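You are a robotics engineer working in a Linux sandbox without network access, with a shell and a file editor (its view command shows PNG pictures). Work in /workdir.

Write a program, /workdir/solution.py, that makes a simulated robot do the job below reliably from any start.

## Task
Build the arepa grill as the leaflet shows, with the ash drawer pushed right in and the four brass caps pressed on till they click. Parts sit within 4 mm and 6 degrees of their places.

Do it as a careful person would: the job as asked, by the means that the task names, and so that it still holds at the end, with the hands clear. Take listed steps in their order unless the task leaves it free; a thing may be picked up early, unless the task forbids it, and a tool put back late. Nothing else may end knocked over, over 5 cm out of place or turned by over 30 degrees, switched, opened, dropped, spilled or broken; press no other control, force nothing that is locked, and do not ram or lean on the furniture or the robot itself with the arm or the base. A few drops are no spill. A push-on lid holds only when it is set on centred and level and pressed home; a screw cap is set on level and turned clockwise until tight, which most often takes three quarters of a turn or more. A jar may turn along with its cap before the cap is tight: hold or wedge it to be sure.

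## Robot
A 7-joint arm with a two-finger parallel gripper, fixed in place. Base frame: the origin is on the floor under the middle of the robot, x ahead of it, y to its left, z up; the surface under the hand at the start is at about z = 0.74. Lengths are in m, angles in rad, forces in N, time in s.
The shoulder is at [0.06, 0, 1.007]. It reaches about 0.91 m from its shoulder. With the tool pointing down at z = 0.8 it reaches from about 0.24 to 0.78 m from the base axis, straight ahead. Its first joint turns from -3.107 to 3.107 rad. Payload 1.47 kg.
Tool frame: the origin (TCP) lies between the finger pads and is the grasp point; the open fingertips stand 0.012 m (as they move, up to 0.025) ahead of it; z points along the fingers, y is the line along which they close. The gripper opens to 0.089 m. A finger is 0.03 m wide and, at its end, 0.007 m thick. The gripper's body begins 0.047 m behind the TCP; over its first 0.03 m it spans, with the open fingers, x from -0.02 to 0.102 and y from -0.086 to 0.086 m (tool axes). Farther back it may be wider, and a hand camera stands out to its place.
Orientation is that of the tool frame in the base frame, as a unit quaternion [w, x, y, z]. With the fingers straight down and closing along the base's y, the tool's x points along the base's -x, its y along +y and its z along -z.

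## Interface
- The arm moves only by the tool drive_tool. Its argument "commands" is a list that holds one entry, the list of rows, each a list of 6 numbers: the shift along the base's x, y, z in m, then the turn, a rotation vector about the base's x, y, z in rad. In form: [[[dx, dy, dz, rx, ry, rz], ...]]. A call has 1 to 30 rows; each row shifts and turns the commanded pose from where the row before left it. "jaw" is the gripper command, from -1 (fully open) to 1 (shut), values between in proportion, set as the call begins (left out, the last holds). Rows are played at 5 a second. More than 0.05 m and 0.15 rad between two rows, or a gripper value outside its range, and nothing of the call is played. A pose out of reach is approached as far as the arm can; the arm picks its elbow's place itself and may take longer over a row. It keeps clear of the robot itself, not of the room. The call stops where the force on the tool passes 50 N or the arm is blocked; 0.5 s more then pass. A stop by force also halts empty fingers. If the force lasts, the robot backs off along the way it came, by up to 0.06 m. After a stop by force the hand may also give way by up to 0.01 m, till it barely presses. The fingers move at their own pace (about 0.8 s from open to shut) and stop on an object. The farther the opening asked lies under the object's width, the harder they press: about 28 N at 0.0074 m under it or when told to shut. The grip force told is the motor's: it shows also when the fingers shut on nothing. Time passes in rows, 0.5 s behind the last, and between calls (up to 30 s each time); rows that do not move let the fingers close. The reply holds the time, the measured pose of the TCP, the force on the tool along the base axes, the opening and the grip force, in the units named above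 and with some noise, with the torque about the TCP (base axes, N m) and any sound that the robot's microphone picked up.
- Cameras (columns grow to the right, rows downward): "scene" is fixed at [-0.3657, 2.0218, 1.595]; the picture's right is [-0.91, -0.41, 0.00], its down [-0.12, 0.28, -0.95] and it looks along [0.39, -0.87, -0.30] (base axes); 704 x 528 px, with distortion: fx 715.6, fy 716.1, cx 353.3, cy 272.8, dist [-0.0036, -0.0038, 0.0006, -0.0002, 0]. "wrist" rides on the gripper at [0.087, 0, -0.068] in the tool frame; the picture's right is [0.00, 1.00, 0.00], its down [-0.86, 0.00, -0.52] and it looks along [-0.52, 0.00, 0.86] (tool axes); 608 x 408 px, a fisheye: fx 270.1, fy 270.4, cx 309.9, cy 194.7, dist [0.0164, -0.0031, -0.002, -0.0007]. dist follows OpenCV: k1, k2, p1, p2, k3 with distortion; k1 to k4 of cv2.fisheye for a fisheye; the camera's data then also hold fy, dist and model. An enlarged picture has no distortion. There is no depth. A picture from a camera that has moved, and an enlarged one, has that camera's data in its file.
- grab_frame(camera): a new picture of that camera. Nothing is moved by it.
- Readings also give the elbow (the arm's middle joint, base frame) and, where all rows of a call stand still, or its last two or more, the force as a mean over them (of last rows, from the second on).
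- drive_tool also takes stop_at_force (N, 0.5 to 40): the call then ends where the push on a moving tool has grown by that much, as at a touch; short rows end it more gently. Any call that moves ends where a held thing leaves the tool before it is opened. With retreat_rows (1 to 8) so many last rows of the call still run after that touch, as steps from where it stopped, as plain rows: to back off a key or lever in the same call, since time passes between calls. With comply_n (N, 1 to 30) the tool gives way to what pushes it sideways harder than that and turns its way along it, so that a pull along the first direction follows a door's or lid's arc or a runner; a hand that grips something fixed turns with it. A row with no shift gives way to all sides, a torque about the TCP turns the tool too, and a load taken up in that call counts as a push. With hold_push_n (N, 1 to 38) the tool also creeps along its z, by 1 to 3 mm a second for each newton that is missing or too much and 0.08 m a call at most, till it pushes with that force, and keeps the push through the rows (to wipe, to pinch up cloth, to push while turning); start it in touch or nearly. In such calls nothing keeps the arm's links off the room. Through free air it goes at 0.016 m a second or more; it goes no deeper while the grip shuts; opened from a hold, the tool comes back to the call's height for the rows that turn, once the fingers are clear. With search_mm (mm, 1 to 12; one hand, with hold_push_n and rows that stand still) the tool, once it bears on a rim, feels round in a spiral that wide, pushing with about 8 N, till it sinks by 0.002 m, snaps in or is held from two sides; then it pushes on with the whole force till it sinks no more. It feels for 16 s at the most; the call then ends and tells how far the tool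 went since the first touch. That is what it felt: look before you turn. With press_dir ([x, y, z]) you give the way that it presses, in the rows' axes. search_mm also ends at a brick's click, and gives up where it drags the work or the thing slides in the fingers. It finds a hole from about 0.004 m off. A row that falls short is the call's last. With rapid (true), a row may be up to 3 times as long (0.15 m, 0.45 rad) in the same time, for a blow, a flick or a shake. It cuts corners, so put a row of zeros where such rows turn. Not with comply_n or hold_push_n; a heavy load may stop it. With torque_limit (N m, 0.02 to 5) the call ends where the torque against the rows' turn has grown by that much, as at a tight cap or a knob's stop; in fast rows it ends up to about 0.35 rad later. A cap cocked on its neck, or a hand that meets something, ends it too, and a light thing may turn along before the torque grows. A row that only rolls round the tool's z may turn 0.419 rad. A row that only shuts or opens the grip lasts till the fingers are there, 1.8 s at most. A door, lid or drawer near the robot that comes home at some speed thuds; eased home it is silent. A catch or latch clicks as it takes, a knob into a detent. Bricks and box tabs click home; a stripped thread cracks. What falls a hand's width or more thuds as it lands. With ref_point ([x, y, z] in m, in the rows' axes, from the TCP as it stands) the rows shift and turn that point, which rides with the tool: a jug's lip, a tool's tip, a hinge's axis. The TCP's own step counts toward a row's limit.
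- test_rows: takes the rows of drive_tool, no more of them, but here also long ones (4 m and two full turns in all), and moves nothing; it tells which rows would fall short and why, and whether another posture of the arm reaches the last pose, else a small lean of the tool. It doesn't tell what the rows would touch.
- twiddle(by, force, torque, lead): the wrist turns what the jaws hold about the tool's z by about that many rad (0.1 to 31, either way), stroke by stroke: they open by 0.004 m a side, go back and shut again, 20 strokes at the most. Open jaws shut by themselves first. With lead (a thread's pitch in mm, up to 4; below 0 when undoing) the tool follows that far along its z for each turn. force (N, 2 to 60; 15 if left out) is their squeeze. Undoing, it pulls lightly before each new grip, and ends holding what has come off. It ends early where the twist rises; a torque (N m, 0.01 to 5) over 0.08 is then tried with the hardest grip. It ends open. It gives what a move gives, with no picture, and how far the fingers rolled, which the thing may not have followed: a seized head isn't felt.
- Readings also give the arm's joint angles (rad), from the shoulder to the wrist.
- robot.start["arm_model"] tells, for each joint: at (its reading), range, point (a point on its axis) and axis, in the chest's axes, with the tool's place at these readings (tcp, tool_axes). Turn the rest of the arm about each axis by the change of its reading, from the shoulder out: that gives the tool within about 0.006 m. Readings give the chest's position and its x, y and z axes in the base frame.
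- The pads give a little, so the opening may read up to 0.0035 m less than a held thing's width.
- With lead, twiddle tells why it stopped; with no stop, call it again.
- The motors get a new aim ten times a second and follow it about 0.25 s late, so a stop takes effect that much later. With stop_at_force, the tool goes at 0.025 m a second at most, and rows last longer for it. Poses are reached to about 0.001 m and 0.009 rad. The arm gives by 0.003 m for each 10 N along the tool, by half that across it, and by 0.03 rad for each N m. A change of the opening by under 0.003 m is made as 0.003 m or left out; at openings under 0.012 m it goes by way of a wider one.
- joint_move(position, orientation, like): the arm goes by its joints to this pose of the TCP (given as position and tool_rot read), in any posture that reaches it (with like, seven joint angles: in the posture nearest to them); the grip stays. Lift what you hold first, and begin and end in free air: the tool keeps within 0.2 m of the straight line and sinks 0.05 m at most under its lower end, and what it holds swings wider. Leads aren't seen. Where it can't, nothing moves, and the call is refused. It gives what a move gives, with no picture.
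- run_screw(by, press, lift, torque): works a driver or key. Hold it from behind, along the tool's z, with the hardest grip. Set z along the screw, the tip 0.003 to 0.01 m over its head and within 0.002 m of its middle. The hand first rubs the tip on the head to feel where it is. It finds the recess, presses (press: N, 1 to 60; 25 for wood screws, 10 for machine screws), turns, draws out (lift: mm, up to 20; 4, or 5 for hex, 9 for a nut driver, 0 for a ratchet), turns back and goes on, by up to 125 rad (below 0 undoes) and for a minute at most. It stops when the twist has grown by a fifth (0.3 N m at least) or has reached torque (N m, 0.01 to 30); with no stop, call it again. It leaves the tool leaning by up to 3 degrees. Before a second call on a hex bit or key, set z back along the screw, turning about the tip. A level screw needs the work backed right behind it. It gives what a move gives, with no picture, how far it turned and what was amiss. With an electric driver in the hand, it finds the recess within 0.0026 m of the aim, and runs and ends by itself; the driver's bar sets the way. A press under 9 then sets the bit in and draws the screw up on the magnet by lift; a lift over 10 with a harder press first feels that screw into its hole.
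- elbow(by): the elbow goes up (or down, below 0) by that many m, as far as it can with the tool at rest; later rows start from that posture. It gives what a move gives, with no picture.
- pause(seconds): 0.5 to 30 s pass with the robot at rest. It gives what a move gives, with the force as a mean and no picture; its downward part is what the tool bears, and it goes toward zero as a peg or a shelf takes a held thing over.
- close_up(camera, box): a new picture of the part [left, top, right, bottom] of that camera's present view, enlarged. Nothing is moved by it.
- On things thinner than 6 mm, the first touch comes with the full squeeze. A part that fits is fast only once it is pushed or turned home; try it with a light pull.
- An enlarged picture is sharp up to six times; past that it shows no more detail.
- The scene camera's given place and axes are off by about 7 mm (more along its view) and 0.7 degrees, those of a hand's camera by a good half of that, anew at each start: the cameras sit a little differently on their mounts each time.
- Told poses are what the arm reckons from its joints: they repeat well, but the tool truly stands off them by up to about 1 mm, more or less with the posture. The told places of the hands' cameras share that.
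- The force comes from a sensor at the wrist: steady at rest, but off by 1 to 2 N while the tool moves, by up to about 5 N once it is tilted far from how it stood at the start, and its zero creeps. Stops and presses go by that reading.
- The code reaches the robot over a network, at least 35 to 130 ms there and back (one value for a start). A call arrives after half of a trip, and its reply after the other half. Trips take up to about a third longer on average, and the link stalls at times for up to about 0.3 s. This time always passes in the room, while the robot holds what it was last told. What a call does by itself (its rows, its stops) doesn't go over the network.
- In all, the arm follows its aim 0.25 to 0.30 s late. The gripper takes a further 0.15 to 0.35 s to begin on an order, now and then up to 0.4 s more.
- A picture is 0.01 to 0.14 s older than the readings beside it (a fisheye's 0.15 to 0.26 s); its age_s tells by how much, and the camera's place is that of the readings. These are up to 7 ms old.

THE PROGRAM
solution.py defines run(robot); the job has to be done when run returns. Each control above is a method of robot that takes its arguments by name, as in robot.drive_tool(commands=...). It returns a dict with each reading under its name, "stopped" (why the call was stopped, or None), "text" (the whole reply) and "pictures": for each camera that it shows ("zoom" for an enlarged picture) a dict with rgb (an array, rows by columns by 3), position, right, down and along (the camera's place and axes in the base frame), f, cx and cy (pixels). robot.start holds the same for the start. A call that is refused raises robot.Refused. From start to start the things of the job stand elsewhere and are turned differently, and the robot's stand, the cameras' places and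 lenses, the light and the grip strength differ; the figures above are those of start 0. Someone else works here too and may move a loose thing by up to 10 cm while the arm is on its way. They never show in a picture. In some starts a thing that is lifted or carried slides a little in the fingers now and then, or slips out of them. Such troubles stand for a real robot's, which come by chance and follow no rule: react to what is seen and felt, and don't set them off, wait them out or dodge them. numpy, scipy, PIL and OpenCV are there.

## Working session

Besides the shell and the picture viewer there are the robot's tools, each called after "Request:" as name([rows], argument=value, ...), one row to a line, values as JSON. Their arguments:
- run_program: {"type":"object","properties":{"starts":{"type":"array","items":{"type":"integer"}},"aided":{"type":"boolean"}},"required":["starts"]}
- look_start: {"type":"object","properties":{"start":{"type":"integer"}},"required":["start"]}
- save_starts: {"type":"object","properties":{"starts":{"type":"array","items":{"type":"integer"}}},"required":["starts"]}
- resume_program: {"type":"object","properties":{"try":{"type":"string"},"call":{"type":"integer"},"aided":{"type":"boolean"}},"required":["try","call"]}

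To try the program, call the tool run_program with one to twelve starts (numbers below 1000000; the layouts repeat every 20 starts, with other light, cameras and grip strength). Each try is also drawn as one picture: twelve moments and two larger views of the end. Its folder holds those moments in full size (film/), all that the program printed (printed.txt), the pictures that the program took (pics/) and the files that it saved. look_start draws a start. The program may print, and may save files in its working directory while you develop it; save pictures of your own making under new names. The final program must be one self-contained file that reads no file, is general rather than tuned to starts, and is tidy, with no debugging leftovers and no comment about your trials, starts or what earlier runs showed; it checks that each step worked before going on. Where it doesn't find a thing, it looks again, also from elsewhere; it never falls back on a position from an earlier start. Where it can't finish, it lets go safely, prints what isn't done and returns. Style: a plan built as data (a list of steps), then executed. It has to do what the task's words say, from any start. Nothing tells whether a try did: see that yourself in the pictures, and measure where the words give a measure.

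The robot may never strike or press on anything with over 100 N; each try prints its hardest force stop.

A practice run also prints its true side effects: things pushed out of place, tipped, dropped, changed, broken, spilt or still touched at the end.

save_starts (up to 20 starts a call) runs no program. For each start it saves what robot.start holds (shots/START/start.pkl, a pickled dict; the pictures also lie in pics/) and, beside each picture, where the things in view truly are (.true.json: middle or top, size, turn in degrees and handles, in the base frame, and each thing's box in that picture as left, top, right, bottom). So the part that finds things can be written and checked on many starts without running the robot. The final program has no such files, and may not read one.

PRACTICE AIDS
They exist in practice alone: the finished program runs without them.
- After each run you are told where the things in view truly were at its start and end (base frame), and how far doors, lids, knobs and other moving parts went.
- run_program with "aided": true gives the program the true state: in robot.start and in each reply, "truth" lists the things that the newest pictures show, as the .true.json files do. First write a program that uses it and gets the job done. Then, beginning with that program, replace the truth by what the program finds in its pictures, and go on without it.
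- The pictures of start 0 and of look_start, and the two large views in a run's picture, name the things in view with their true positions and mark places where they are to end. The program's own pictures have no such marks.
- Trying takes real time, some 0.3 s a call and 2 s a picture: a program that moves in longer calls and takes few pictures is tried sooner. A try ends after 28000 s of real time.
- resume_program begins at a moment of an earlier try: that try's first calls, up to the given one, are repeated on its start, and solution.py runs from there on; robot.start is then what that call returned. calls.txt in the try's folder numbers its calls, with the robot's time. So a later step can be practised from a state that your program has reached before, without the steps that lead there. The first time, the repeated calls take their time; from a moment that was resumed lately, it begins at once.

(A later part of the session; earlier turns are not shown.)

```bash
cd /workdir && cat src/40_arm.py src/45_scene.py
```

```text
# ------------------------------------------------------------------------------------------ arm

FULL_OPENING = 0.0888
SHOULDER = np.array([0.06, 0.0, 1.007])
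CAMERA_SLANT = 31 * DEG
STILL = np.zeros(6)


class Trouble(Exception):
    """A step did not go as it should."""


def hand(point, yaw, lean=0.0):
    """A tool pose, fingers down. The camera is on the side that yaw points to; lean swings the
    fingers toward that side."""
    return flat(*point, yaw) @ turn(x=np.pi) @ turn(y=lean)


def heading(tool):
    """The yaw of a tool pose."""
    return np.arctan2(tool[0, 1], -tool[1, 1])


def bearing(pose):
    """The direction from the shoulder to a pose, seen from above."""
    return np.arctan2(pose[1, 3], pose[0, 3] - SHOULDER[0])


def wrist_roll(tool):
    """About how far the last joint is turned in this pose."""
    return wrap(bearing(tool @ shift(z=-0.2)) - heading(tool))


def stretch(tool):
    """How far the wrist is from the shoulder in this pose."""
    axis = tool[:3, 2]
    out = tool[:3, 3] - 0.247 * axis - SHOULDER
    return np.hypot(np.linalg.norm(np.cross(out, axis)) - 0.076, out @ axis)


def within_reach(tool):
    return 0.14 < stretch(tool) < 0.638 and abs(wrist_roll(tool)) < 163 * DEG


def pulled_in(tool):
    """The pose, shifted level toward the arm's base, or away from it, as far as the reach demands."""
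    for _ in range(100):
        if 0.16 < stretch(tool) < 0.638:
            break
        tool = shift(*np.sign(0.4 - stretch(tool)) * 4 * MM * unit(tool[:2, 3] - SHOULDER[:2])) @ tool
    return tool


class Arm:
    """The robot's controls in terms of poses."""

    def __init__(self, robot):
        self.robot = robot
        self.read(robot.start)
        self.aim = self.pose
        self.mount_error = np.eye(4)
        self.wide = View(robot.start["pictures"]["wrist"], [], self.mount_error)
        self.mount = inv(self.pose) @ self.wide.told

    def read(self, reply):
        self.pose = shift(*reply["position"])
        self.pose[:3, :3] = Rotation.from_quat(np.roll(reply["tool_rot"], -1)).as_matrix()
        self.opening = reply["grip_width"]
        self.force = np.array(reply.get("mean force", reply["wrist_force"]))
        self.roll = reply["joint angles"][-1]
        self.stopped, self.text = reply["stopped"], reply["text"]

    def drive(self, rows, **options):
        """Plays the rows; tells whether all of them were played and reached."""
        for first in range(0, len(rows), 30):
            some = rows[first:first + 30]
            self.read(self.robot.drive_tool(commands=[[list(map(float, row)) for row in some]], **options))
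            if self.stopped or "out of reach" in self.text:
                self.aim = self.pose
                return False
            for row in some:
                self.aim = stepped(self.aim, row)
        return True

    def rows_through(self, goals, pace):
        """Rows that lead through the poses, each leg eased in and out, within the wrist's roll."""
        rows, start, roll = [], self.aim, self.roll
        for goal in goals:
            swing = wrap(heading(goal) - heading(start))
            roll += wrap(wrist_roll(goal) - wrist_roll(start) + swing) - swing
            if abs(roll) > 185 * DEG:
                swing, roll = swing + np.sign(roll) * 2 * np.pi, wrap(roll)
            rest = step_between(start, stepped(goal, np.r_[0, 0, 0, 0, 0, -swing]))
            count = int(max(np.linalg.norm(rest[:3]) / 0.048, (abs(swing) + np.linalg.norm(rest[3:])) / 0.145) / pace) + 1
            shares = np.r_[0.5, np.ones(count - 1), 0.5] if count > 1 else np.ones(1)
            last = start
            for done in np.cumsum(shares) / shares.sum():
                here = stepped(stepped(start, rest * done), np.r_[0, 0, 0, 0, 0, swing * done])
                rows.append(step_between(last, here))
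                last = here
            start = goal
        return rows

    def move(self, *goals, pace=1.0, opening=None):
        """Goes through free air and comes to rest."""
        options = {} if opening is None else {"jaw": 1 - 2 * opening / FULL_OPENING}
        if not self.drive(self.rows_through(goals, pace) + [STILL, STILL], **options):
            raise Trouble("the arm was stopped on its way" if self.stopped else "a pose is out of reach")
        self.aim = self.pose

    def settle(self, goal):
        """Goes through free air to a pose near by, and corrects what is left over."""
        for _ in range(3):
            distance, angle = apart(self.pose, goal)
            if distance < 0.35 * MM and angle < 0.2 * DEG:
                break
            self.move(goal, pace=0.5)

    def feel(self, goal, force, stride=5 * MM, **options):
        """Goes straight and slowly toward a pose till the push has grown by force; tells whether
        it got there."""
        step = step_between(self.aim, goal)
        count = int(max(np.linalg.norm(step[:3]) / stride, np.linalg.norm(step[3:]) / 0.05)) + 1
        return self.drive([step / count] * count, stop_at_force=force, **options)

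    def grip(self, opening):
        self.drive([STILL], jaw=1 - 2 * opening / FULL_OPENING)

    def unfold(self, goal):
        """Goes to a pose with the elbow straight up, whatever the posture was."""
        like = [float(bearing(goal)), 0, 0, 1.5, 0, 1.5, float(wrist_roll(goal))]
        orientation = np.roll(Rotation.from_matrix(goal[:3, :3]).as_quat(), 1)
        self.read(self.robot.joint_move(position=goal[:3, 3].tolist(), orientation=orientation.tolist(), like=like))
        self.aim = self.pose

    def view(self, picture):
        return View(picture, [(finger_shape(round(self.opening, 3)), self.pose)], self.mount_error)

    def look(self):
        """The hand camera's whole picture."""
        self.wide = self.view(self.robot.grab_frame(camera="wrist")["pictures"]["wrist"])
        self.mount = inv(self.pose) @ self.wide.told
        return self.wide

    def look_at(self, points, margin=8):
        """An enlarged picture that holds the points."""
        size = np.array(self.wide.rgb.shape[1::-1])
        pixels = self.wide.lens(apply(inv(self.pose @ self.mount @ self.mount_error), points))
        pixels = np.clip(pixels, self.wide.centre - 190, self.wide.centre + 190)
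        middle = (pixels.min(axis=0) + pixels.max(axis=0)) / 2
        half = np.maximum(np.ptp(pixels, axis=0) / 2 + margin, 45)
        frame = np.r_[np.maximum(middle - half, 0), np.minimum(middle + half, size)]
        return self.view(self.robot.close_up(camera="wrist", box=[int(v) for v in frame])["pictures"]["zoom"])

# ------------------------------------------------------------------------------- what is known

class Thing:
    """A part or a fixture. Its pose is kept relative to what carries it, if anything does."""

    def __init__(self, name, pose, carrier=None):
        self.name, self.shape, self.carrier = name, SHAPES[name], carrier
        self.pose = pose

    @property
    def pose(self):
        return self.local if self.carrier is None else self.carrier.pose @ self.local

    @pose.setter
    def pose(self, pose):
        self.local = pose if self.carrier is None else inv(self.carrier.pose) @ pose

    def hand_over(self, carrier):
        pose, self.carrier = self.pose, carrier
        self.pose = pose

    def corners(self):
        return apply(self.pose, self.shape.corners)


class Scene:
    """The things of the job, the bench's top, and the clutter that has to be left alone."""

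    CLUTTER_HEIGHT = 0.22

    def __init__(self, height):
        self.height, self.things = height, []
        self.to_edge = self.to_clutter = np.ones(GRID.shape[:2])

    def named(self, *names):
        return [thing for thing in self.things if thing.name in names]

    def group(self, thing):
        """A thing and all that it carries."""
        return [other for other in self.things if thing in (other, other.carrier)]

    def group_shape(self, thing):
        return joined([(other.shape, inv(thing.pose) @ other.pose) for other in self.group(thing)])

    def solids(self, without=()):
        return [(thing.shape, thing.pose) for thing in self.things if thing not in without]

    def cover(self, things):
        return np.any([np.zeros(GRID.shape[:2], bool)] + [footprint(t.shape, t.pose) for t in things], axis=0)

    def room(self, tool, opening, solids):
        """How much room the hand has to spare among the solids, the clutter and the bench."""
        points, needed = hand_points(round(opening, 3))
        points = apply(tool, points)
        above = points[:, 2] - self.height
        gaps = np.minimum(above, np.maximum(values_at(self.to_clutter, points) - 10 * MM, above - self.CLUTTER_HEIGHT))
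        for shape, pose in solids:
            local = apply(inv(pose), points)
            near = np.flatnonzero(shape.beside(local, 20 * MM))
            gaps[near] = np.minimum(gaps[near], shape.distance(local[near]))
        return (gaps - needed).min()


# ---------------------------------------------------------------------------------------- grips

# pose: the tool's pose in the part. strain: the same while a slot still holds the part askew.
Grip = namedtuple("Grip", "cost pose strain width opening")


def grips(point, yaws, width, opening, leans=(0,), cost=0.0):
    """Grips with the fingertips at a point of a part; millimetres and degrees."""
    poses = [(lean, hand(np.array(point) * MM, yaw * DEG, lean * DEG) @ shift(z=-fingertip(width * MM)))
             for yaw in yaws for lean in leans]
    return [Grip(cost + abs(lean) / 30, pose, pose, width * MM, opening * MM) for lean, pose in poses]


def panel_grips():
    """Grips on a panel's top edge. Those that lean, sit off centre or use up the slot's play reach farther."""
    found = []
    for yaw, (lean, depth), offset in itertools.product((0, 180), ((0, 32), (25, 24), (45, 15)), (0, 25)):
        along = (25 * np.sin(lean * DEG) - offset) * np.cos(yaw * DEG)
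        plain = grips((along, 0, PANEL_TOP - depth), [yaw], 3, 26, [lean], offset / 25)[0]
        found.append(plain)
        for side, skew in itertools.product((-1, 1), (0, 4, 8, 11)):
            pivot = shift(*plain.pose[:3, 3])
            strain = (turn(x=side * 2.5 * DEG) @ pivot @ turn(z=side * np.cos(yaw * DEG) * skew * DEG)
                      @ inv(pivot) @ plain.pose)
            found.append(plain._replace(cost=plain.cost + 0.7 + skew / 5, strain=strain))
    return found


def wall_grips():
    """Grips on the drawer's walls; they do to carry it, but not to slide it in."""
    walls = [((0, DRAWER_BACK - 1.3), 0, 1.0), ((0, DRAWER_FRONT + 1.3), 0, 1.0), ((73.5, 14), 90, 0.8), ((-73.5, 14), 90, 0.8)]
    found = []
    for (middle, along, length), side, lean, offset in itertools.product(walls, (0, 180), (0, 20, 35, 48), (0, 20, 42)):
        yaw = (along + side) * DEG
        x, y = np.array(middle) + (12 - offset * length) * np.array([np.cos(yaw), np.sin(yaw)])
        found += grips((x, y, 4.5 + 15 * np.sin(lean * DEG)), [along + side], 2.6, 26, [lean], 0.5 + offset / 25)
    return found


# grips: those with which the part can be put in its place. turns: the yaws that leave it looking the
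# same. entry: how far above its seat it meets the grill. lift: how far it is drawn out of its packing.
Kind = namedtuple("Kind", "grips turns entry lift")
QUARTERS, HALVES, TWELFTHS = range(0, 360, 90), (0, 180), range(0, 360, 30)
KINDS = {
    "post": Kind(grips((0, 0, 78), QUARTERS, 22, 42), QUARTERS, 20 * MM, 25 * MM),
    "side panel": Kind(panel_grips(), HALVES, 95 * MM, 25 * MM),
    "end panel": Kind(panel_grips(), HALVES, 95 * MM, 25 * MM),
    "drawer": Kind(grips((0, KNOB_Y + 1, 7.5), [-90], 29.4, 50, (-18,)), [0], 10 * MM, 10 * MM),
    "grate": Kind(grips((0, 0, 22), (90, 270), 11.4, 40, (0, 20)), HALVES, 67 * MM, 10 * MM),
    "bar": Kind(grips((0, 0, -6), (90, 270), 9.8, 20), HALVES, 10 * MM, 15 * MM),
    "cap": Kind(grips((0, 0, 3), TWELFTHS, 28, 48), TWELFTHS, 8 * MM, 10 * MM),
}
CARRYING_GRIPS = {name: kind.grips for name, kind in KINDS.items()} | {"drawer": KINDS["drawer"].grips + wall_grips()}
BACK_OFF = shift(z=-58 * MM)


def usable(scene, grip, tool, solids, rise):
    """Whether the hand can come to a pose, work there, and rise from it."""
    return (all(within_reach(pose) for pose in (tool, tool @ BACK_OFF, shift(z=rise) @ tool))
            and scene.room(tool, grip.opening, solids) > 0)


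def choose_grip(scene, part, choices, goals, start=None):
    """The best grip that serves where the part is and at one of the goals, with that goal; or None."""
    kind, others = KINDS[part.name], scene.solids(without=[part])
    start = part.pose if start is None else start
    pairs = [(grip.cost + 0.3 * abs(wrist_roll(start @ grip.pose)) + 0.3 * abs(wrist_roll(goal @ grip.pose)), i, j)
             for i, grip in enumerate(choices) if within_reach(start @ grip.strain) for j, goal in enumerate(goals)]
    ruled_out = set()
    for _, i, j in sorted(pairs):
        grip, goal = choices[i], goals[j]
        if i in ruled_out or not usable(scene, grip, start @ grip.strain, [*others, (part.shape, start)], kind.lift):
            ruled_out.add(i)
        elif usable(scene, grip, goal @ grip.pose, [*others, (part.shape, goal)], kind.entry + 20 * MM):
            return grip, goal
    return None


# ------------------------------------------------------------------------- room on the bench

COARSE = GRID[::2, ::2]


def lattice(x, y, spacing=12):
    """Points that fill a rectangle, given as for box()."""
    (x0, y0, _), (x1, y1, _) = box(x, y, 0)[[0, -1]]
    xs, ys = (np.linspace(a, b, int((b - a) / spacing) + 2) for a, b in ((x0, x1), (y0, y1)))
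    return MM * np.array([(x, y, 0) for x in xs for y in ys])


def least_under(field, points, yaws):
    """For each yaw and each coarse cell: the field's least value under the points, laid there."""
    field, result = field[::2, ::2].astype(np.float32), []
    for yaw in yaws:
        cells = np.rint(apply(turn(z=yaw), points)[:, :2] / (2 * CELL)).astype(int)
        kernel = np.zeros([2 * np.abs(cells).max() + 1] * 2, np.uint8)
        kernel[tuple((cells + len(kernel) // 2).T)] = 1
        result.append(cv2.erode(field, kernel))
    return np.array(result)


def free_spots(scene, part, kept_free):
    """Poses in which a part can lie on the bench with room round it, the nearest first."""
    others = [thing for thing in scene.things if thing is not part]
    field = np.minimum.reduce([distance_from(scene.cover(others)), distance_from(kept_free) + 15 * MM,
                               scene.to_clutter - 15 * MM, scene.to_edge + 10 * MM])
    low, high = part.shape.corners.min(axis=0) / MM, part.shape.corners.max(axis=0) / MM
    yaws = yaw_of(part.pose) + (np.zeros(1) if part.name == "cap" else np.array(TWELFTHS) * DEG)
    room = least_under(field, lattice((low[0], high[0]), (low[1], high[1])), yaws)[:, ::4, ::4]
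    places = COARSE[::4, ::4]
    out = np.linalg.norm(places - SHOULDER[:2], axis=2)
    cost = (np.linalg.norm(places - part.pose[:2, 3], axis=2) + 0.05 * np.abs(wrap(yaws - yaws[0]))[:, None, None]
            + 10 * np.maximum(45 * MM - room, 0) + 3 * np.maximum(out - 0.58, 0))
    spots = np.argwhere((room > 22 * MM) & (out > 0.28) & (out < 0.7))
    return [flat(*places[i, j], scene.height, yaws[k]) for k, i, j in spots[np.argsort(cost[tuple(spots.T)])]]


BASE_AREA = lattice(125, 90)
LANE_AREA = lattice(78, (-245, -90))
DRAWER_SEAT = part_pose(0, STOP_Y - 2.5 - DRAWER_BACK, PLATE_TOP)
DRAWER_RUN = 145 * MM


def workable(base):
    """Whether the arm reaches all of the grill, and can slide the drawer in, with the base so posed."""
    knob = base @ DRAWER_SEAT @ KINDS["drawer"].grips[0].pose
    entry = base @ shift(y=-DRAWER_RUN, z=0.06) @ DRAWER_SEAT @ KINDS["drawer"].grips[0].pose
    corners = apply(base, box(SOCKET_X, SOCKET_Y, (240, 240))[::2] * MM)
    return (max(abs(wrist_roll(knob)), abs(wrist_roll(entry))) < 155 * DEG and 0.18 < stretch(entry) < 0.6
            and all(stretch(hand(corner, 0)) < 0.62 for corner in corners))


def shortest_ways(allowed, toll, start):
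    """Over the allowed (yaw, x, y) cells: the cost of the way to each from start, and the cell before it."""
    nodes = np.full(allowed.shape, -1)
    nodes[allowed] = np.arange(len(toll))
    links = []
    for move in itertools.product((0, 1), (-1, 0, 1), (-1, 0, 1)):
        if move > (0, 0, 0):
            other = np.roll(nodes, move, axis=(0, 1, 2))[allowed]
            linked = np.flatnonzero(other >= 0)
            links.append((np.linalg.norm(np.multiply(move, (8, 5, 5))) * MM * toll[linked], linked, other[linked]))
    lengths, *ends = map(np.concatenate, zip(*links))
    graph = sparse.csr_matrix((lengths, ends), shape=(len(toll), len(toll)))
    return csgraph.dijkstra(graph, directed=False, indices=nodes[start], return_predecessors=True)


def base_route(scene):
    """Poses along which the base is dragged to where it can be built up, with the drawer's lane free.

    The route keeps off what is fixed. Caps and the grate are gone round where that is cheap."""
    base = scene.named("base")[0]
    yaws = yaw_of(base.pose) + np.arange(0, 360, 5) * DEG
    fixed = scene.cover([thing for thing in scene.things if thing.name not in ("base", "cap", "grate")])
    fixed = np.minimum(distance_from(fixed), scene.to_clutter - 10 * MM)
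    grate = distance_from(scene.cover(scene.named("grate")))
    room, inland = least_under(fixed, BASE_AREA, yaws), scene.to_edge[::2, ::2]
    start = (0, *np.rint((base.pose[:2, 3] - COARSE[0, 0]) / (2 * CELL)).astype(int))
    allowed = ((room > min(room[start], 3 * MM) - 3 * MM) & (inland > min(0.09, inland[start[1:]] - 5 * MM))
               & (np.linalg.norm(COARSE - base.pose[:2, 3], axis=2) < 0.3))
    k, i, j = np.nonzero(allowed)
    places, angles = COARSE[i, j] - COARSE[start[1:]] + base.pose[:2, 3], yaws[k]

    def lack(field, area, wanted):
        return np.clip(1 - least_under(field, area, yaws)[allowed] / wanted, 0, 1)

    def caps_near(area, wanted):
        count = 0
        for cap in scene.named("cap"):
            local = ((cap.pose[:2, 3] - places) @ [1, 1j]) * np.exp(-1j * angles)
            local = np.column_stack([local.real, local.imag])
            gap = np.linalg.norm(local - np.clip(local, area[0, :2], area[-1, :2]), axis=1)
            count = count + np.clip((wanted - gap) / (12 * MM) + 1, 0, 1)
        return count

    toll = (1 + 25 * np.clip(1 - room[allowed] / 0.02, 0, 1.5) ** 2 + 6 * caps_near(BASE_AREA, 0.022)
            + 8 * lack(grate, BASE_AREA, 0.02) ** 2)
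    way, before = shortest_ways(allowed, toll, start)
    unfit = (6 * lack(fixed, BASE_AREA, 0.025) ** 2 + 12 * lack(fixed, LANE_AREA, 0.02)
             + 6 * lack(scene.to_clutter, BASE_AREA, 0.07) + 6 * lack(scene.to_edge, BASE_AREA, 0.01)
             + 0.8 * (caps_near(BASE_AREA, 0.056) + caps_near(LANE_AREA, 0.022))
             + lack(grate, BASE_AREA, 0.02) + lack(grate, LANE_AREA, 0.02))
    goals = np.flatnonzero((np.abs(wrap(angles + 90 * DEG)) < 70 * DEG) & np.isfinite(way))
    for node in goals[np.argsort((way + unfit)[goals])]:
        if workable(flat(*places[node], scene.height, angles[node])):
            path = [node]
            while before[path[0]] >= 0:
                path.insert(0, before[path[0]])
            steps = np.pad(np.column_stack([places[path], np.unwrap(angles[path])]), ((3, 3), (0, 0)), mode="edge")
            return [flat(x, y, scene.height, yaw) for x, y, yaw in ndimage.gaussian_filter1d(steps, 1.2, axis=0)]
    raise Trouble("there is no room to build the grill")


def working_area(route):
    """The cells that the base sweeps on its route, and those that the hand needs round its last pose."""
    def area(pose, points):
        return filled(GRID.shape[:2], cell_of(apply(pose, points)))

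    swept = grown(np.any([area(pose, BASE_AREA) for pose in route], axis=0) | area(route[-1], LANE_AREA), 6 * MM)
    return swept, grown(area(route[-1], BASE_AREA), 40 * MM)
```

```bash
cd /workdir && cat src/50_job.py
```

```text
# -------------------------------------------------------------------------------------- the job

BENCH_HEIGHT = 0.74
CRUISE = 0.165
LYING = [5 * MM, 5 * MM, 0, 0, 0, 2.5 * DEG]
STANDING = [3 * MM, 3 * MM, 0.3 * MM, 1.2 * DEG, 0.7 * DEG, 1.5 * DEG]
IN_HAND = [2.5 * MM, 0.7 * MM, 2 * MM, 0.7 * DEG, 2.5 * DEG, 0.7 * DEG]
SEEN = 0.42


class Builder:
    """Carries out the steps of the plan."""

    def __init__(self, robot):
        self.arm, self.scene = Arm(robot), Scene(BENCH_HEIGHT)
        self.base = self.held = self.held_by = None
        self.chosen = {}

    # ------------------------------------------------------------------------------ getting about

    def raised(self, tool):
        """The pose, lifted till the hand and its load clear everything of the kit."""
        points = hand_points(round(self.arm.opening, 3))[0]
        if self.held:
            points = np.vstack([points, apply(self.held.local, self.held.shape.corners)])
        return pulled_in(shift(z=max(self.scene.height + CRUISE - apply(tool, points)[:, 2].min(), 0)) @ tool)

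    def travel(self, goal, opening=None):
        """Rises, crosses the bench, and comes down to a pose."""
        if opening is not None and abs(opening - self.arm.opening) > 2 * MM:
            self.arm.move(self.raised(self.arm.aim))
        self.arm.move(self.raised(self.arm.aim), self.raised(goal), goal, opening=opening)

    def vantage(self, thing, height=0.2):
        """A pose from which the camera looks straight down on a thing."""
        out = bearing(thing.pose)
        return pulled_in(hand(apply(flat(*thing.pose[:2, 3], self.scene.height, out), [-0.07, 0, height]), out, CAMERA_SLANT))

    # ------------------------------------------------------------------------------------ looking

    def look(self, points=None):
        view = self.arm.look() if points is None else self.arm.look_at(points)
        if self.held and points is None:
            view.hand.append((self.held.shape, self.held.pose))
        return view

    def sight(self, thing, view, spread, pivot=None):
        """Fits a thing, with all that it carries, to a view; tells whether it is there."""
        found = fit(self.scene.group_shape(thing), thing.pose, [view], spread,
                    self.scene.solids(without=self.scene.group(thing)), pivot)
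        if found.support > SEEN:
            thing.pose = found.pose
        return found.support > SEEN

    def inspect(self, thing):
        """Takes a close look at a thing from above."""
        self.travel(self.vantage(thing, 0.22), FULL_OPENING)
        view = self.look(np.vstack([other.corners() for other in self.scene.group(thing)]))
        if not self.sight(thing, view, 1.5 * np.array(LYING)):
            raise Trouble(f"the {thing.name} is not where it was")

    def scan(self):
        """Views of the whole bench from above."""
        stations = [hand((0.52, y, self.scene.height + 0.37), 0, CAMERA_SLANT) for y in np.linspace(0.44, -0.44, 5)]
        views = []
        for station in stations if self.arm.pose[1, 3] > 0 else stations[::-1]:
            self.travel(station, FULL_OPENING)
            views.append(self.look())
        return views

    def get_ready(self):
        arm = self.arm
        arm.move(pulled_in(shift(z=max(self.scene.height + 0.35 - arm.pose[2, 3], 0)) @ arm.pose))
        arm.unfold(hand((0.45, arm.pose[1, 3], self.scene.height + 0.37), 0))

    def calibrate(self, base):
        """Learns how the camera sits on the hand, and, by touch, how high the bench is."""
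        arm, scene, views = self.arm, self.scene, []
        out = bearing(base.pose)
        for yaw, lean in ((-90 * DEG, 0), (0, 0), (90 * DEG, 0), (0, CAMERA_SLANT)):
            spot = apply(flat(*base.pose[:3, 3], out + yaw), [-0.02 - 0.04 * lean, 0, 0.22 - 0.05 * lean])
            self.travel(pulled_in(hand(spot, out + yaw, lean)), FULL_OPENING)
            views.append(arm.look_at(base.corners(), margin=14))
        _, base.pose, support = fit_mount(views, base.shape, base.pose)
        if support < SEEN:
            raise Trouble("the base is not where it was")
        touch = hand(apply(base.pose, [0, 0, PLATE_TOP * MM + fingertip(0)]), out)
        self.travel(shift(z=40 * MM) @ touch, 0.0)
        untouched = arm.feel(shift(z=-7 * MM) @ touch, 4, stride=2.5 * MM)
        error = arm.pose[2, 3] - touch[2, 3]
        arm.move(shift(z=40 * MM) @ touch)
        if untouched or abs(error) > 6 * MM:
            raise Trouble("the base was not felt where it was seen")
        scene.height += error
        arm.mount_error, base.pose, _ = fit_mount(views, base.shape, shift(z=error) @ base.pose)

    def survey(self):
        """Finds all the parts, and what else is on the bench."""
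        scene = self.scene = Scene(self.scene.height)
        views = self.scan()
        pose = Bench(views, scene.height).find("base", SHAPES["base"])
        if pose is None:
            raise Trouble("the base was not found")
        self.base = Thing("base", pose)
        self.calibrate(self.base)
        scene.things.append(self.base)
        for view in views:
            view.pose = view.told @ self.arm.mount_error
        bench = Bench(views, scene.height)
        for name in ("rack", "holder", "grate", "drawer"):
            pose = bench.find(name, packed_shape(name), scene.solids())
            if pose is None:
                raise Trouble(f"the {name} was not found")
            thing = Thing(name, pose)
            scene.things += [thing, *(Thing(part, pose @ place, thing) for part, place in PACKED.get(name, ()))]
        caps = [pose for pose in bench.caps(scene.solids()) if np.linalg.norm(pose[:2, 3] - SHOULDER[:2]) < 0.85][:4]
        if len(caps) < 4:
            raise Trouble("not all the caps were found")
        scene.things += [Thing("cap", pose) for pose in caps]
        top, clutter = bench.top_and_clutter(scene.solids())
        scene.to_edge, scene.to_clutter = distance_from(~top), distance_from(clutter)
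        for thing in scene.named("rack", "grate", "holder"):
            self.inspect(thing)

    # ------------------------------------------------------------------------ taking and leaving

    def close_on(self, tool, width):
        """Brings the open fingers from just behind a pose to it, and shuts them on a thing that wide."""
        arm = self.arm
        arm.settle(tool @ BACK_OFF)
        if not arm.feel(tool, 8):
            arm.move(tool @ BACK_OFF, pace=0.4)
            raise Trouble("the fingers met something")
        opening = arm.opening
        arm.grip(0)
        if not width - 4 * MM < arm.opening < width + 4 * MM:
            self.open_and_leave(opening)
            raise Trouble("the fingers did not close on the part")

    def open_and_leave(self, opening):
        self.arm.grip(opening)
        self.arm.move(pulled_in(self.arm.aim @ BACK_OFF), pace=0.4)

    def take(self, part, grip):
        arm = self.arm
        self.travel(part.pose @ grip.strain @ BACK_OFF, grip.opening)
        if not self.sight(part, self.look(part.corners()), LYING if part.carrier is None else STANDING):
            raise Trouble(f"the {part.name} is not where it was")
        self.close_on(part.pose @ grip.strain, grip.width)
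        part.carrier, part.local = arm, inv(grip.pose)
        self.held, self.held_by = part, grip
        if not arm.feel(shift(z=KINDS[part.name].lift) @ arm.aim, 30):
            raise Trouble(f"the {part.name} did not come free")

    def let_go(self, carrier=None):
        self.held.hand_over(carrier)
        self.held = None
        self.open_and_leave(self.held_by.opening)

    def holding(self, pose):
        """The tool's pose that gives the held part this pose."""
        return pose @ inv(self.held.local)

    def check_hold(self, view):
        if not self.sight(self.held, view, IN_HAND, pivot=inv(self.held.local)):
            raise Trouble(f"the {self.held.name} is not seen in the fingers")

    def put_down(self, spot):
        """Lays the held part on the bench."""
        part = self.held
        self.travel(self.holding(shift(z=30 * MM) @ spot))
        self.arm.feel(self.holding(shift(z=-4 * MM) @ spot), 4)
        self.let_go()
        part.pose = spot

    def set_aside(self, part, kept_free, suits=lambda spot: True):
        """Moves a loose part to a free spot that suits."""
        for spot in free_spots(self.scene, part, kept_free)[:400]:
            choice = suits(spot) and choose_grip(self.scene, part, CARRYING_GRIPS[part.name], [spot])
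            if choice:
                self.take(part, choice[0])
                self.put_down(spot)
                return
        raise Trouble(f"there is no place for the {part.name}")

    # ----------------------------------------------------------------------------------- the base

    def drag(self, route):
        """Draws the base along a route by its back stop, as far as the wrist's roll allows."""
        arm, base, options = self.arm, self.base, []
        for grip in grips((0, STOP_Y, PLATE_TOP + 4), (0, 180), 5, 26):
            if self.scene.room(base.pose @ grip.pose, grip.opening, self.scene.solids()) > 0:
                options.append((len(list(itertools.takewhile(lambda pose: within_reach(pose @ grip.pose), route))), grip))
        count, grip = max(options, key=lambda option: option[0], default=(0, None))
        if count < 2:
            raise Trouble("the base cannot be gripped")
        self.travel(base.pose @ grip.pose @ BACK_OFF, grip.opening)
        if not self.sight(base, self.look(base.corners()), LYING):
            raise Trouble("the base is not where it was")
        self.close_on(base.pose @ grip.pose, grip.width)
        tools = [arm.aim] + [shift(z=2 * MM) @ pose @ grip.pose for pose in route[1:count]]
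        arm.drive([step_between(*pair) / 2 for pair in zip(tools, tools[1:]) for _ in range(2)] + [STILL], stop_at_force=35)
        tool = arm.pose @ inv(grip.pose)
        base.pose = flat(*tool[:2, 3], self.scene.height, yaw_of(tool))
        self.open_and_leave(grip.opening)
        self.inspect(base)

    def place_base(self):
        """Brings the base to where the arm can work all round it, and clears the drawer's lane."""
        scene = self.scene
        for _ in range(8):
            route = base_route(scene)
            distance, angle = apart(route[0], route[-1])
            arrived = distance < 12 * MM and angle < 7 * DEG and workable(self.base.pose)
            swept, beside = working_area([self.base.pose] if arrived else route)
            for part in scene.named("grate", "cap"):
                if (scene.cover([part]) & (swept | beside if part.name == "cap" else swept)).any():
                    self.set_aside(part, swept | beside)
            if arrived:
                return
            self.drag(route)
        raise Trouble("the base could not be brought into place")

    # ---------------------------------------------------------------------------- fitting a part

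    def line_up(self, seat, above):
        """Carries the held part to a pose above its seat, and sights it and the grill there."""
        part, base = self.held, self.base
        self.travel(self.holding(base.pose @ above))
        around = np.vstack([apply(base.pose @ seat, part.shape.corners), part.corners()])
        view = self.look(np.vstack([around + 25 * MM * np.array(side) for side in ((1, 1, 0), (-1, -1, 0), (1, -1, 0), (-1, 1, 0))]))
        self.check_hold(view)
        if not self.sight(base, view, 0.5 * np.array(LYING), pivot=shift(*seat[:3, 3])):
            raise Trouble("the base is not where it was")

    def short_of(self, seat):
        """How far the held part still is from its seat, along the base's axes."""
        return (inv(self.base.pose) @ self.held.pose)[:3, 3] - seat[:3, 3]

    def lower_in(self, seat):
        arm, entry = self.arm, KINDS[self.held.name].entry

        def at(height):
            return self.holding(self.base.pose @ shift(z=height) @ seat)

        self.line_up(seat, shift(z=entry + 20 * MM) @ seat)
        arm.settle(at(entry + 12 * MM))
        arm.feel(at(-5 * MM), 10, stride=4 * MM)
        if self.short_of(seat)[2] > 4 * MM:
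            arm.feel(shift(z=entry + 20 * MM - self.short_of(seat)[2]) @ arm.aim, 30)
            raise Trouble(f"the {self.held.name} did not go down")
        self.let_go(self.base)

    def slide_in(self, seat):
        arm = self.arm

        def at(out, height):
            return self.holding(self.base.pose @ shift(y=-out, z=height) @ seat)

        self.line_up(seat, shift(y=-60 * MM, z=CRUISE) @ seat)
        arm.move(at(DRAWER_RUN + 20 * MM, CRUISE), at(DRAWER_RUN + 20 * MM, 30 * MM), pace=0.7)
        arm.settle(at(DRAWER_RUN, 15 * MM))
        arm.feel(at(DRAWER_RUN, 1 * MM), 4)
        arm.feel(at(-5 * MM, 1 * MM), 12)
        if self.short_of(seat)[1] < -3 * MM:
            arm.feel(at(DRAWER_RUN, 2 * MM), 30)
            raise Trouble("the drawer did not go in")
        self.let_go(self.base)

    def press_on(self, seat):
        arm, entry = self.arm, KINDS[self.held.name].entry

        def at(height):
            return self.holding(self.base.pose @ shift(z=height) @ seat)

        self.line_up(seat, shift(z=entry + 20 * MM) @ seat)
        arm.settle(at(entry + 8 * MM))
        arm.feel(at(-10 * MM), 10, stride=2 * MM)
        self.let_go(self.base)
        top = hand(apply(self.base.pose @ seat, [0, 0, 18 * MM + fingertip(0)]), heading(arm.aim))
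        arm.move(shift(z=20 * MM) @ top, opening=0.0)
        arm.feel(shift(z=-20 * MM) @ top, 40, stride=2 * MM)
        arm.move(top @ BACK_OFF, opening=0.05)

    def next_part(self, name):
        """The nearest part of that name that is not yet in the grill."""
        spare = [part for part in self.scene.named(name) if part.carrier is not self.base]
        return min(spare, key=lambda part: np.linalg.norm(part.pose[:2, 3] - SHOULDER[:2]))

    def mount(self, name, seat, way):
        scene, kind = self.scene, KINDS[name]
        part = self.held or self.next_part(name)
        seats = [seat @ turn(z=angle * DEG) for angle in kind.turns]
        if not self.held:
            goals = [self.base.pose @ seat for seat in seats]
            if not choose_grip(scene, part, kind.grips, goals):
                swept, beside = working_area([self.base.pose])
                self.set_aside(part, swept | beside, lambda spot: choose_grip(scene, part, kind.grips, goals, spot))
            choice = choose_grip(scene, part, kind.grips, goals)
            if not choice:
                raise Trouble(f"there is no grip for the {name}")
            self.take(part, choice[0])
            self.seat = inv(self.base.pose) @ choice[1]
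        way(self, self.seat)
        part.local = self.seat
        view = self.look(part.corners())
        if not self.sight(part, view, STANDING):
            raise Trouble(f"the {name} is not seen in its place")
        part.local = self.seat

    def withdraw(self):
        self.arm.move(self.raised(self.arm.aim))
        self.travel(self.vantage(self.base, 0.3), FULL_OPENING)
        self.look(np.vstack([other.corners() for other in self.scene.group(self.base)]))


Step = namedtuple("Step", "title action arguments", defaults=[()])
POST_FOOT = SOCKET_TOP - TENON
CORNERS = [(x, y) for y in (SOCKET_Y, -SOCKET_Y) for x in (-SOCKET_X, SOCKET_X)]


def mounting(name, places, way):
    return [Step(f"{name} {number} of {len(places)}", Builder.mount, (name, part_pose(*place), way))
            for number, place in enumerate(places, 1)]


PLAN = [
    Step("unfolding the arm", Builder.get_ready),
    Step("finding the parts", Builder.survey),
    Step("base", Builder.place_base),
    *mounting("post", [(x, y, POST_FOOT) for x, y in CORNERS], Builder.lower_in),
    *mounting("side panel", [(0, y, SOCKET_TOP) for y in (SOCKET_Y, -SOCKET_Y)], Builder.lower_in),
    *mounting("end panel", [(x, 0, SOCKET_TOP, 90) for x in (-SOCKET_X, SOCKET_X)], Builder.lower_in),
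    *mounting("drawer", [(0, STOP_Y - 2.5 - DRAWER_BACK, PLATE_TOP)], Builder.slide_in),
    *mounting("grate", [(0, 0, SOCKET_TOP + LEDGE_TOP)], Builder.lower_in),
    *mounting("bar", [(x, 0, SOCKET_TOP + NOTCH_FLOOR + 5) for x in NOTCHES], Builder.lower_in),
    *mounting("cap", [(x, y, POST_FOOT + POST_TOP) for x, y in CORNERS], Builder.press_on),
    Step("withdrawing", Builder.withdraw),
]


def run(robot):
    builder = Builder(robot)
    for number, step in enumerate(PLAN):
        for _ in range(2):
            try:
                step.action(builder, *step.arguments)
                break
            except Trouble as trouble:
                print(f"{step.title}: {trouble}")
        else:
            print("Not done:", ", ".join(step.title for step in PLAN[number:]))
            return
```

```bash
cd /workdir && cat dev/spy.py dev/v.py dev/tools.py; ls runs; ls data; ls shots | head -30
```

```text
# ---- development only: logging
import pickle as _pk, time as _time
_S={'n':0,'robot':None,'fits':[],'calls':0,'clock':0,'truth':None}
def _f(a,k=1000,d=1): return '['+' '.join(f'{x*k:.{d}f}' for x in a)+']'
_read0=Arm.read
def _read(self,reply):
    _read0(self,reply); _S['clock']=reply.get('clock',0)
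    extra={k:v for k,v in reply.items() if 'sound' in k or 'heard' in k}
    if reply.get('stopped') or extra or 'out of reach' in reply['text']:
        print(f"    c{_S['calls']} t{_S['clock']:.0f} at {_f(reply['position'])} F{_f(self.force,1)} w{self.opening*1000:.1f} {'touch' if 'as much as was asked' in (reply.get('stopped') or '') else reply.get('stopped')} {extra or ''}",'OUT OF REACH' if 'out of reach' in reply['text'] else '')
    new={k for k in set(reply)-_S.setdefault('keys',set(reply)) if not k.startswith(('stopped in','mean','joints all'))}
    if new: print('    new keys',{k:reply[k] for k in new if k!='pictures'}); _S['keys']|=new
Arm.read=_read
class _Robot:
    def __init__(s,r): s._r=r; s.start=r.start; s.Refused=r.Refused
    def __getattr__(s,n):
        f=getattr(s._r,n)
        def g(**k):
            _S['calls']+=1; r=f(**k)
            if 'truth' in r: _S['truth']=r['truth']
            open('texts.txt','a').write(f"--{_S['calls']} {n} { {a:b for a,b in k.items() if a!='commands'} }\n{r['text']}\n")
            return r
        return g
_sight0=Builder.sight
def _sight(self,thing,view,spread,pivot=None,**k):
    before=thing.pose; res={}
    global fit
    f0=fit
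    def f1(*a,**kk):
        r=f0(*a,**kk); res['r']=r; res['a']=a; return r
    fit=f1
    try: ok=_sight0(self,thing,view,spread,pivot,**k)
    finally: fit=f0
    r=res['r']; P=np.eye(4) if pivot is None else pivot
    d=step_between(np.eye(4),inv(before@P)@r.pose@P); _S['n']+=1
    tr=''
    if _S['truth']:
        c=apply(r.pose,thing.shape.middle); key={'side panel':'notched','end panel':'ledged'}.get(thing.name,thing.name)
        ts=[t for t in _S['truth'] if key in t['name']]
        if ts:
            t=min(ts,key=lambda t:np.linalg.norm(c-t['centre'])); tr=f" vs truth {_f(c-t['centre'])} yaw {wrap(yaw_of(r.pose)/DEG-t['yaw'],90):.1f} tilt {t['tilt']}"
    print(f"  s{_S['n']} c{_S['calls']} {thing.name}{' (held)' if thing is self.held else ''} sup {r.support:.2f}/{r.samples} d{_f(d[:3])}{_f(d[3:],1/DEG)}{tr}")
    a=res['a']
    _pk.dump(dict(name=thing.name,rgb=view.rgb,focal=view.focal,centre=view.centre,fisheye=view.fisheye,pose=view.pose,told=view.told,tool=self.arm.pose,opening=self.arm.opening,
        before=before,after=r.pose,spread=spread,pivot=pivot,group=[(t.name,inv(thing.pose)@t.pose) for t in self.scene.group(thing)],
        others=[(t.name,t.pose) for t in self.scene.things if t not in self.scene.group(thing)]),open(f"s{_S['n']:03d}.pkl",'wb'))
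    return ok
Builder.sight=_sight
def _wrap(cls,name,show):
    f=getattr(cls,name)
    def g(self,*a,**k):
        show(self,*a); return f(self,*a,**k)
    setattr(cls,name,g)
_wrap(Builder,'take',lambda s,p,g:print(f"  take {p.name} {_f(p.pose[:3,3])} cost {g.cost:.1f} lean {tilt_of(g.pose@turn(x=np.pi))/DEG:.0f} strain {apart(g.pose,g.strain)[1]/DEG:.0f} stretch {stretch(p.pose@g.strain):.3f} roll {wrist_roll(p.pose@g.strain)/DEG:.0f}"))
_wrap(Builder,'drag',lambda s,r:print(f"  drag {len(r)} from {_f(r[0][:2,3])} {yaw_of(r[0])/DEG:.0f} to {_f(r[-1][:2,3])} {yaw_of(r[-1])/DEG:.0f}"))
_wrap(Builder,'let_go',lambda s,*a:print(f"  let go at {_f((inv(s.base.pose)@s.held.pose)[:3,3])} F{_f(s.arm.force,1)} w{s.arm.opening*1000:.1f}"))
_wrap(Builder,'place_base',lambda s:print(f"  height {s.scene.height:.4f} mount {_f(s.arm.mount_error[:3,3])}"))
def _titled(step):
    def g(b,*a):
        print(f"== {step.title} c{_S['calls']} t{_S['clock']:.0f} cpu{_time.process_time():.0f}")
        _pk.dump(dict(height=b.scene.height,err=b.arm.mount_error,things=[(t.name,t.pose,None if t.carrier is None else 'arm' if t.carrier is b.arm else b.scene.things.index(t.carrier)) for t in b.scene.things],
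            edge=b.scene.to_edge.astype(np.float16),clutter=b.scene.to_clutter.astype(np.float16)),open(f"state_{_S['calls']:04d}.pkl",'wb'))
        return getattr(b,step.action.__name__)(*a)
    return step._replace(action=g)
PLAN=[_titled(s) for s in PLAN]
_run0=run
def run(robot):
    _run0(_Robot(robot)); print("\n"*40+f"END c{_S['calls']} t{_S['clock']:.0f} cpu{_time.process_time():.0f}")
# python dev/v.py RUNDIR n n n -> overlays of recorded fits
exec(open('/workdir/dev/tools.py').read())
def rec(run,n):
    d=pickle.load(open(f'/workdir/runs/{run}/s{int(n):03d}.pkl','rb'))
    v=View(dict(rgb=d['rgb'],f=d['focal'][0],fy=d['focal'][1],cx=d['centre'][0],cy=d['centre'][1],position=d['told'][:3,3],right=d['told'][:3,0],down=d['told'][:3,1],along=d['told'][:3,2]),[(finger_shape(round(d['opening'],3)),d['tool'])],np.eye(4))
    v.fisheye=d['fisheye']; v.pose=d['pose']; d['view']=v
    d['shape']=joined([(SHAPES[n],p) for n,p in d['group']]); d['solids']=[(SHAPES[n],p) for n,p in d['others']]
    return d
if __name__=='__main__':
    ims=[]; run=None
    for a in sys.argv[1:]:
        if '_' in a: run=a; continue
        d=rec(run,a); im=draw(d['view'],[(d['shape'],d['after'])],d['solids'],k=1.0 if len(sys.argv)>5 else 1.3)
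        cv2.putText(im,f"{run} {a} {d['name']}",(5,15),0,.5,(255,255,0),1); ims.append(im)
    sheet(ims,min(3,len(ims)))
import glob,json,pickle,sys
from PIL import Image
for _f in sorted(glob.glob('/workdir/src/*.py')): exec(open(_f).read())
np.set_printoptions(precision=4,suppress=True,linewidth=160)
NOM=shift(0.0868,0,-0.0671); NOM[:3,:3]=np.array([[0,1,0],[-.8561,0,-.5169],[-.5169,0,.8561]]).T
def load(png,opening=0.0888,err=np.eye(4)):
    p=json.load(open(png[:-4]+'.json')); p['rgb']=np.array(Image.open(png).convert('RGB'))
    v=View(p,[],err); v.tool=v.told@inv(NOM); v.hand=[(finger_shape(round(opening,3)),v.tool)]; return v
def V(p,T,o,err=np.eye(4)):
    v=View(p,[(finger_shape(round(o,3)),T)],err); v.tool=T; return v
def draw(view,things,others=(),k=1.5,crop=None):
    im=(255*(view.rgb/255.)**0.7).astype(np.uint8); im=cv2.resize(im,None,fx=k,fy=k,interpolation=cv2.INTER_CUBIC)
    for i,(s,p) in enumerate(things):
        t=Trace(view,s,p,list(others)+[x for j,x in enumerate(things) if j!=i])
        if not len(t.local): continue
        sure,place=t.scan(5); b=(sure*(np.abs(place)<1.5)).max(axis=1)
        for u,bb,tg in zip(t.pixels,b,t.tangent):
            a=((u+.5)*k-.5)
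            cv2.line(im,tuple(np.rint((a-tg*1.5)*16).astype(int)),tuple(np.rint((a+tg*1.5)*16).astype(int)),(0,255,0) if bb>.25 else (255,0,0),1,cv2.LINE_AA,4)
    return im
def sheet(ims,cols,out='pics/m.png'):
    h=max(i.shape[0] for i in ims);w=max(i.shape[1] for i in ims)
    o=np.zeros((h*((len(ims)+cols-1)//cols),w*cols,3),np.uint8)
    for n,i in enumerate(ims): o[n//cols*h:n//cols*h+i.shape[0],n%cols*w:n%cols*w+i.shape[1]]=i
    Image.fromarray(o).save(out)
def pfit(build,dims,free,poses,views,pspread,err=np.eye(4),espread=np.zeros(6),perview=np.zeros(6),blurs=(4,4,3,3,2,2,1.5,1,1,.8),others=(),which=None):
    """parametric fit. poses: list of object poses; which: list of (view idx,pose idx)"""
    dims=dict(dims); poses=[p.copy() for p in poses]; pv=np.zeros((len(views),6))
    which=which or [(i,j) for i in range(len(views)) for j in range(len(poses))]
    for blur in blurs:
        sh=Shape(build(**dims))
        for v,d in zip(views,pv): v.pose=v.told@err@twist(d)
        tr=[(i,j,Trace(views[i],sh,poses[j],list(others)+[(sh,p) for jj,p in enumerate(poses) if jj!=j and (i,jj) in which])) for i,j in which]
        tr=[x for x in tr if len(x[2].local)]
        sp=np.r_[np.ones(len(free))*2,np.tile(pspread,len(poses)),espread,np.tile(perview,len(views))]
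        a=len(free);b=a+6*len(poses)
        def off(x):
            d=dict(dims)
            for n,v in zip(free,x): d[n]+=v
            C=np.vstack(build(**d))*MM; o=[]
            for i,j,t in tr:
                e=C[sh.edges[t.edge]]; t.local=e[:,0]+(e[:,1]-e[:,0])*t.fraction[:,None]
                o.append(t.offsets(inv(views[i].told@err@twist(x[b:b+6])@twist(pv[i]+x[b+6+6*i:b+12+6*i]))@poses[j]@twist(x[a+6*j:a+6*j+6])))
            return np.concatenate(o)
        fr=np.flatnonzero(sp); J=np.column_stack([off(np.eye(len(sp))[i]*sp[i]*.01)/.01 for i in fr])
        sure,place=(np.vstack(p) for p in zip(*(t.scan(int(3*blur)+2) for _,_,t in tr)))
        pull=sure*np.exp(-place**2/2/blur**2); n=pull.argmax(1); r=np.arange(len(n)); w=pull[r,n]; m=place[r,n]
        cur=np.r_[np.zeros(b+6),pv.ravel()][fr]/sp[fr]
        H=(J.T*w)@J+np.eye(len(fr)); x=np.zeros(len(sp)); x[fr]=np.linalg.solve(H,J.T@(w*m)-cur)*sp[fr]
        for nn,v in zip(free,x): dims[nn]+=v
        poses=[p@twist(x[a+6*j:a+6*j+6]) for j,p in enumerate(poses)]; err=err@twist(x[b:b+6]); pv+=x[b+6:].reshape(-1,6)
    for v,d in zip(views,pv): v.pose=v.told@err@twist(d)
    sd=np.sqrt(np.diag(np.linalg.inv(H)))[:a]*2*.5
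    print(' '.join(f'{k}={dims[k]:.2f}({s:.2f})' for k,s in zip(free,sd)),'| rms %.2f w %.2f n %d'%(np.sqrt((w*m*m).sum()/w.sum()),w.mean(),len(w)))
    for p in poses: print('  pose',p[:3,3],Rotation.from_matrix(p[:3,:3]).as_euler('xyz',degrees=True).round(2))
    return dims,poses,err
def m6(n,err=None):
    global _m6
    if '_m6' not in globals(): _m6=pickle.load(open('/workdir/data/m6.pkl','rb'))
    p,s=_m6[n]; q=s['tool_rot']; T=shift(*s['position']); T[:3,:3]=Rotation.from_quat(q[1:]+q[:1]).as_matrix()
    return V(p,T,s['grip_width'],np.load('/workdir/dev/err6.npy') if err is None else err)
import inspect
dd=lambda f:{k:float(v.default) for k,v in inspect.signature(f).parameters.items()}
def bp(v,u,P,axis,val):
    C=inv(P)@v.pose; r=C[:3,:3]@np.r_[(np.array(u)-v.centre)/v.focal,1]; e=C[:3,3]; return ((e+r*(val*MM-e[axis])/r[axis])/MM).round(1).tolist()
002_start6
003_start6
004_start6
005_start6
006_start2
007_start6
008_start6
009_start0
009_start13
009_start15
009_start18
009_start2
009_start5
009_start7
009_start8
010_start4
011_start13
011_start2
011_start4
m6.pkl
maps.pkl
survey0.pkl
survey13.pkl
survey2.pkl
survey5.pkl
survey7.pkl
survey8.pkl
0
1
10
11
12
13
14
15
16
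17
18
19
2
3
4
5
6
7
8
9
```

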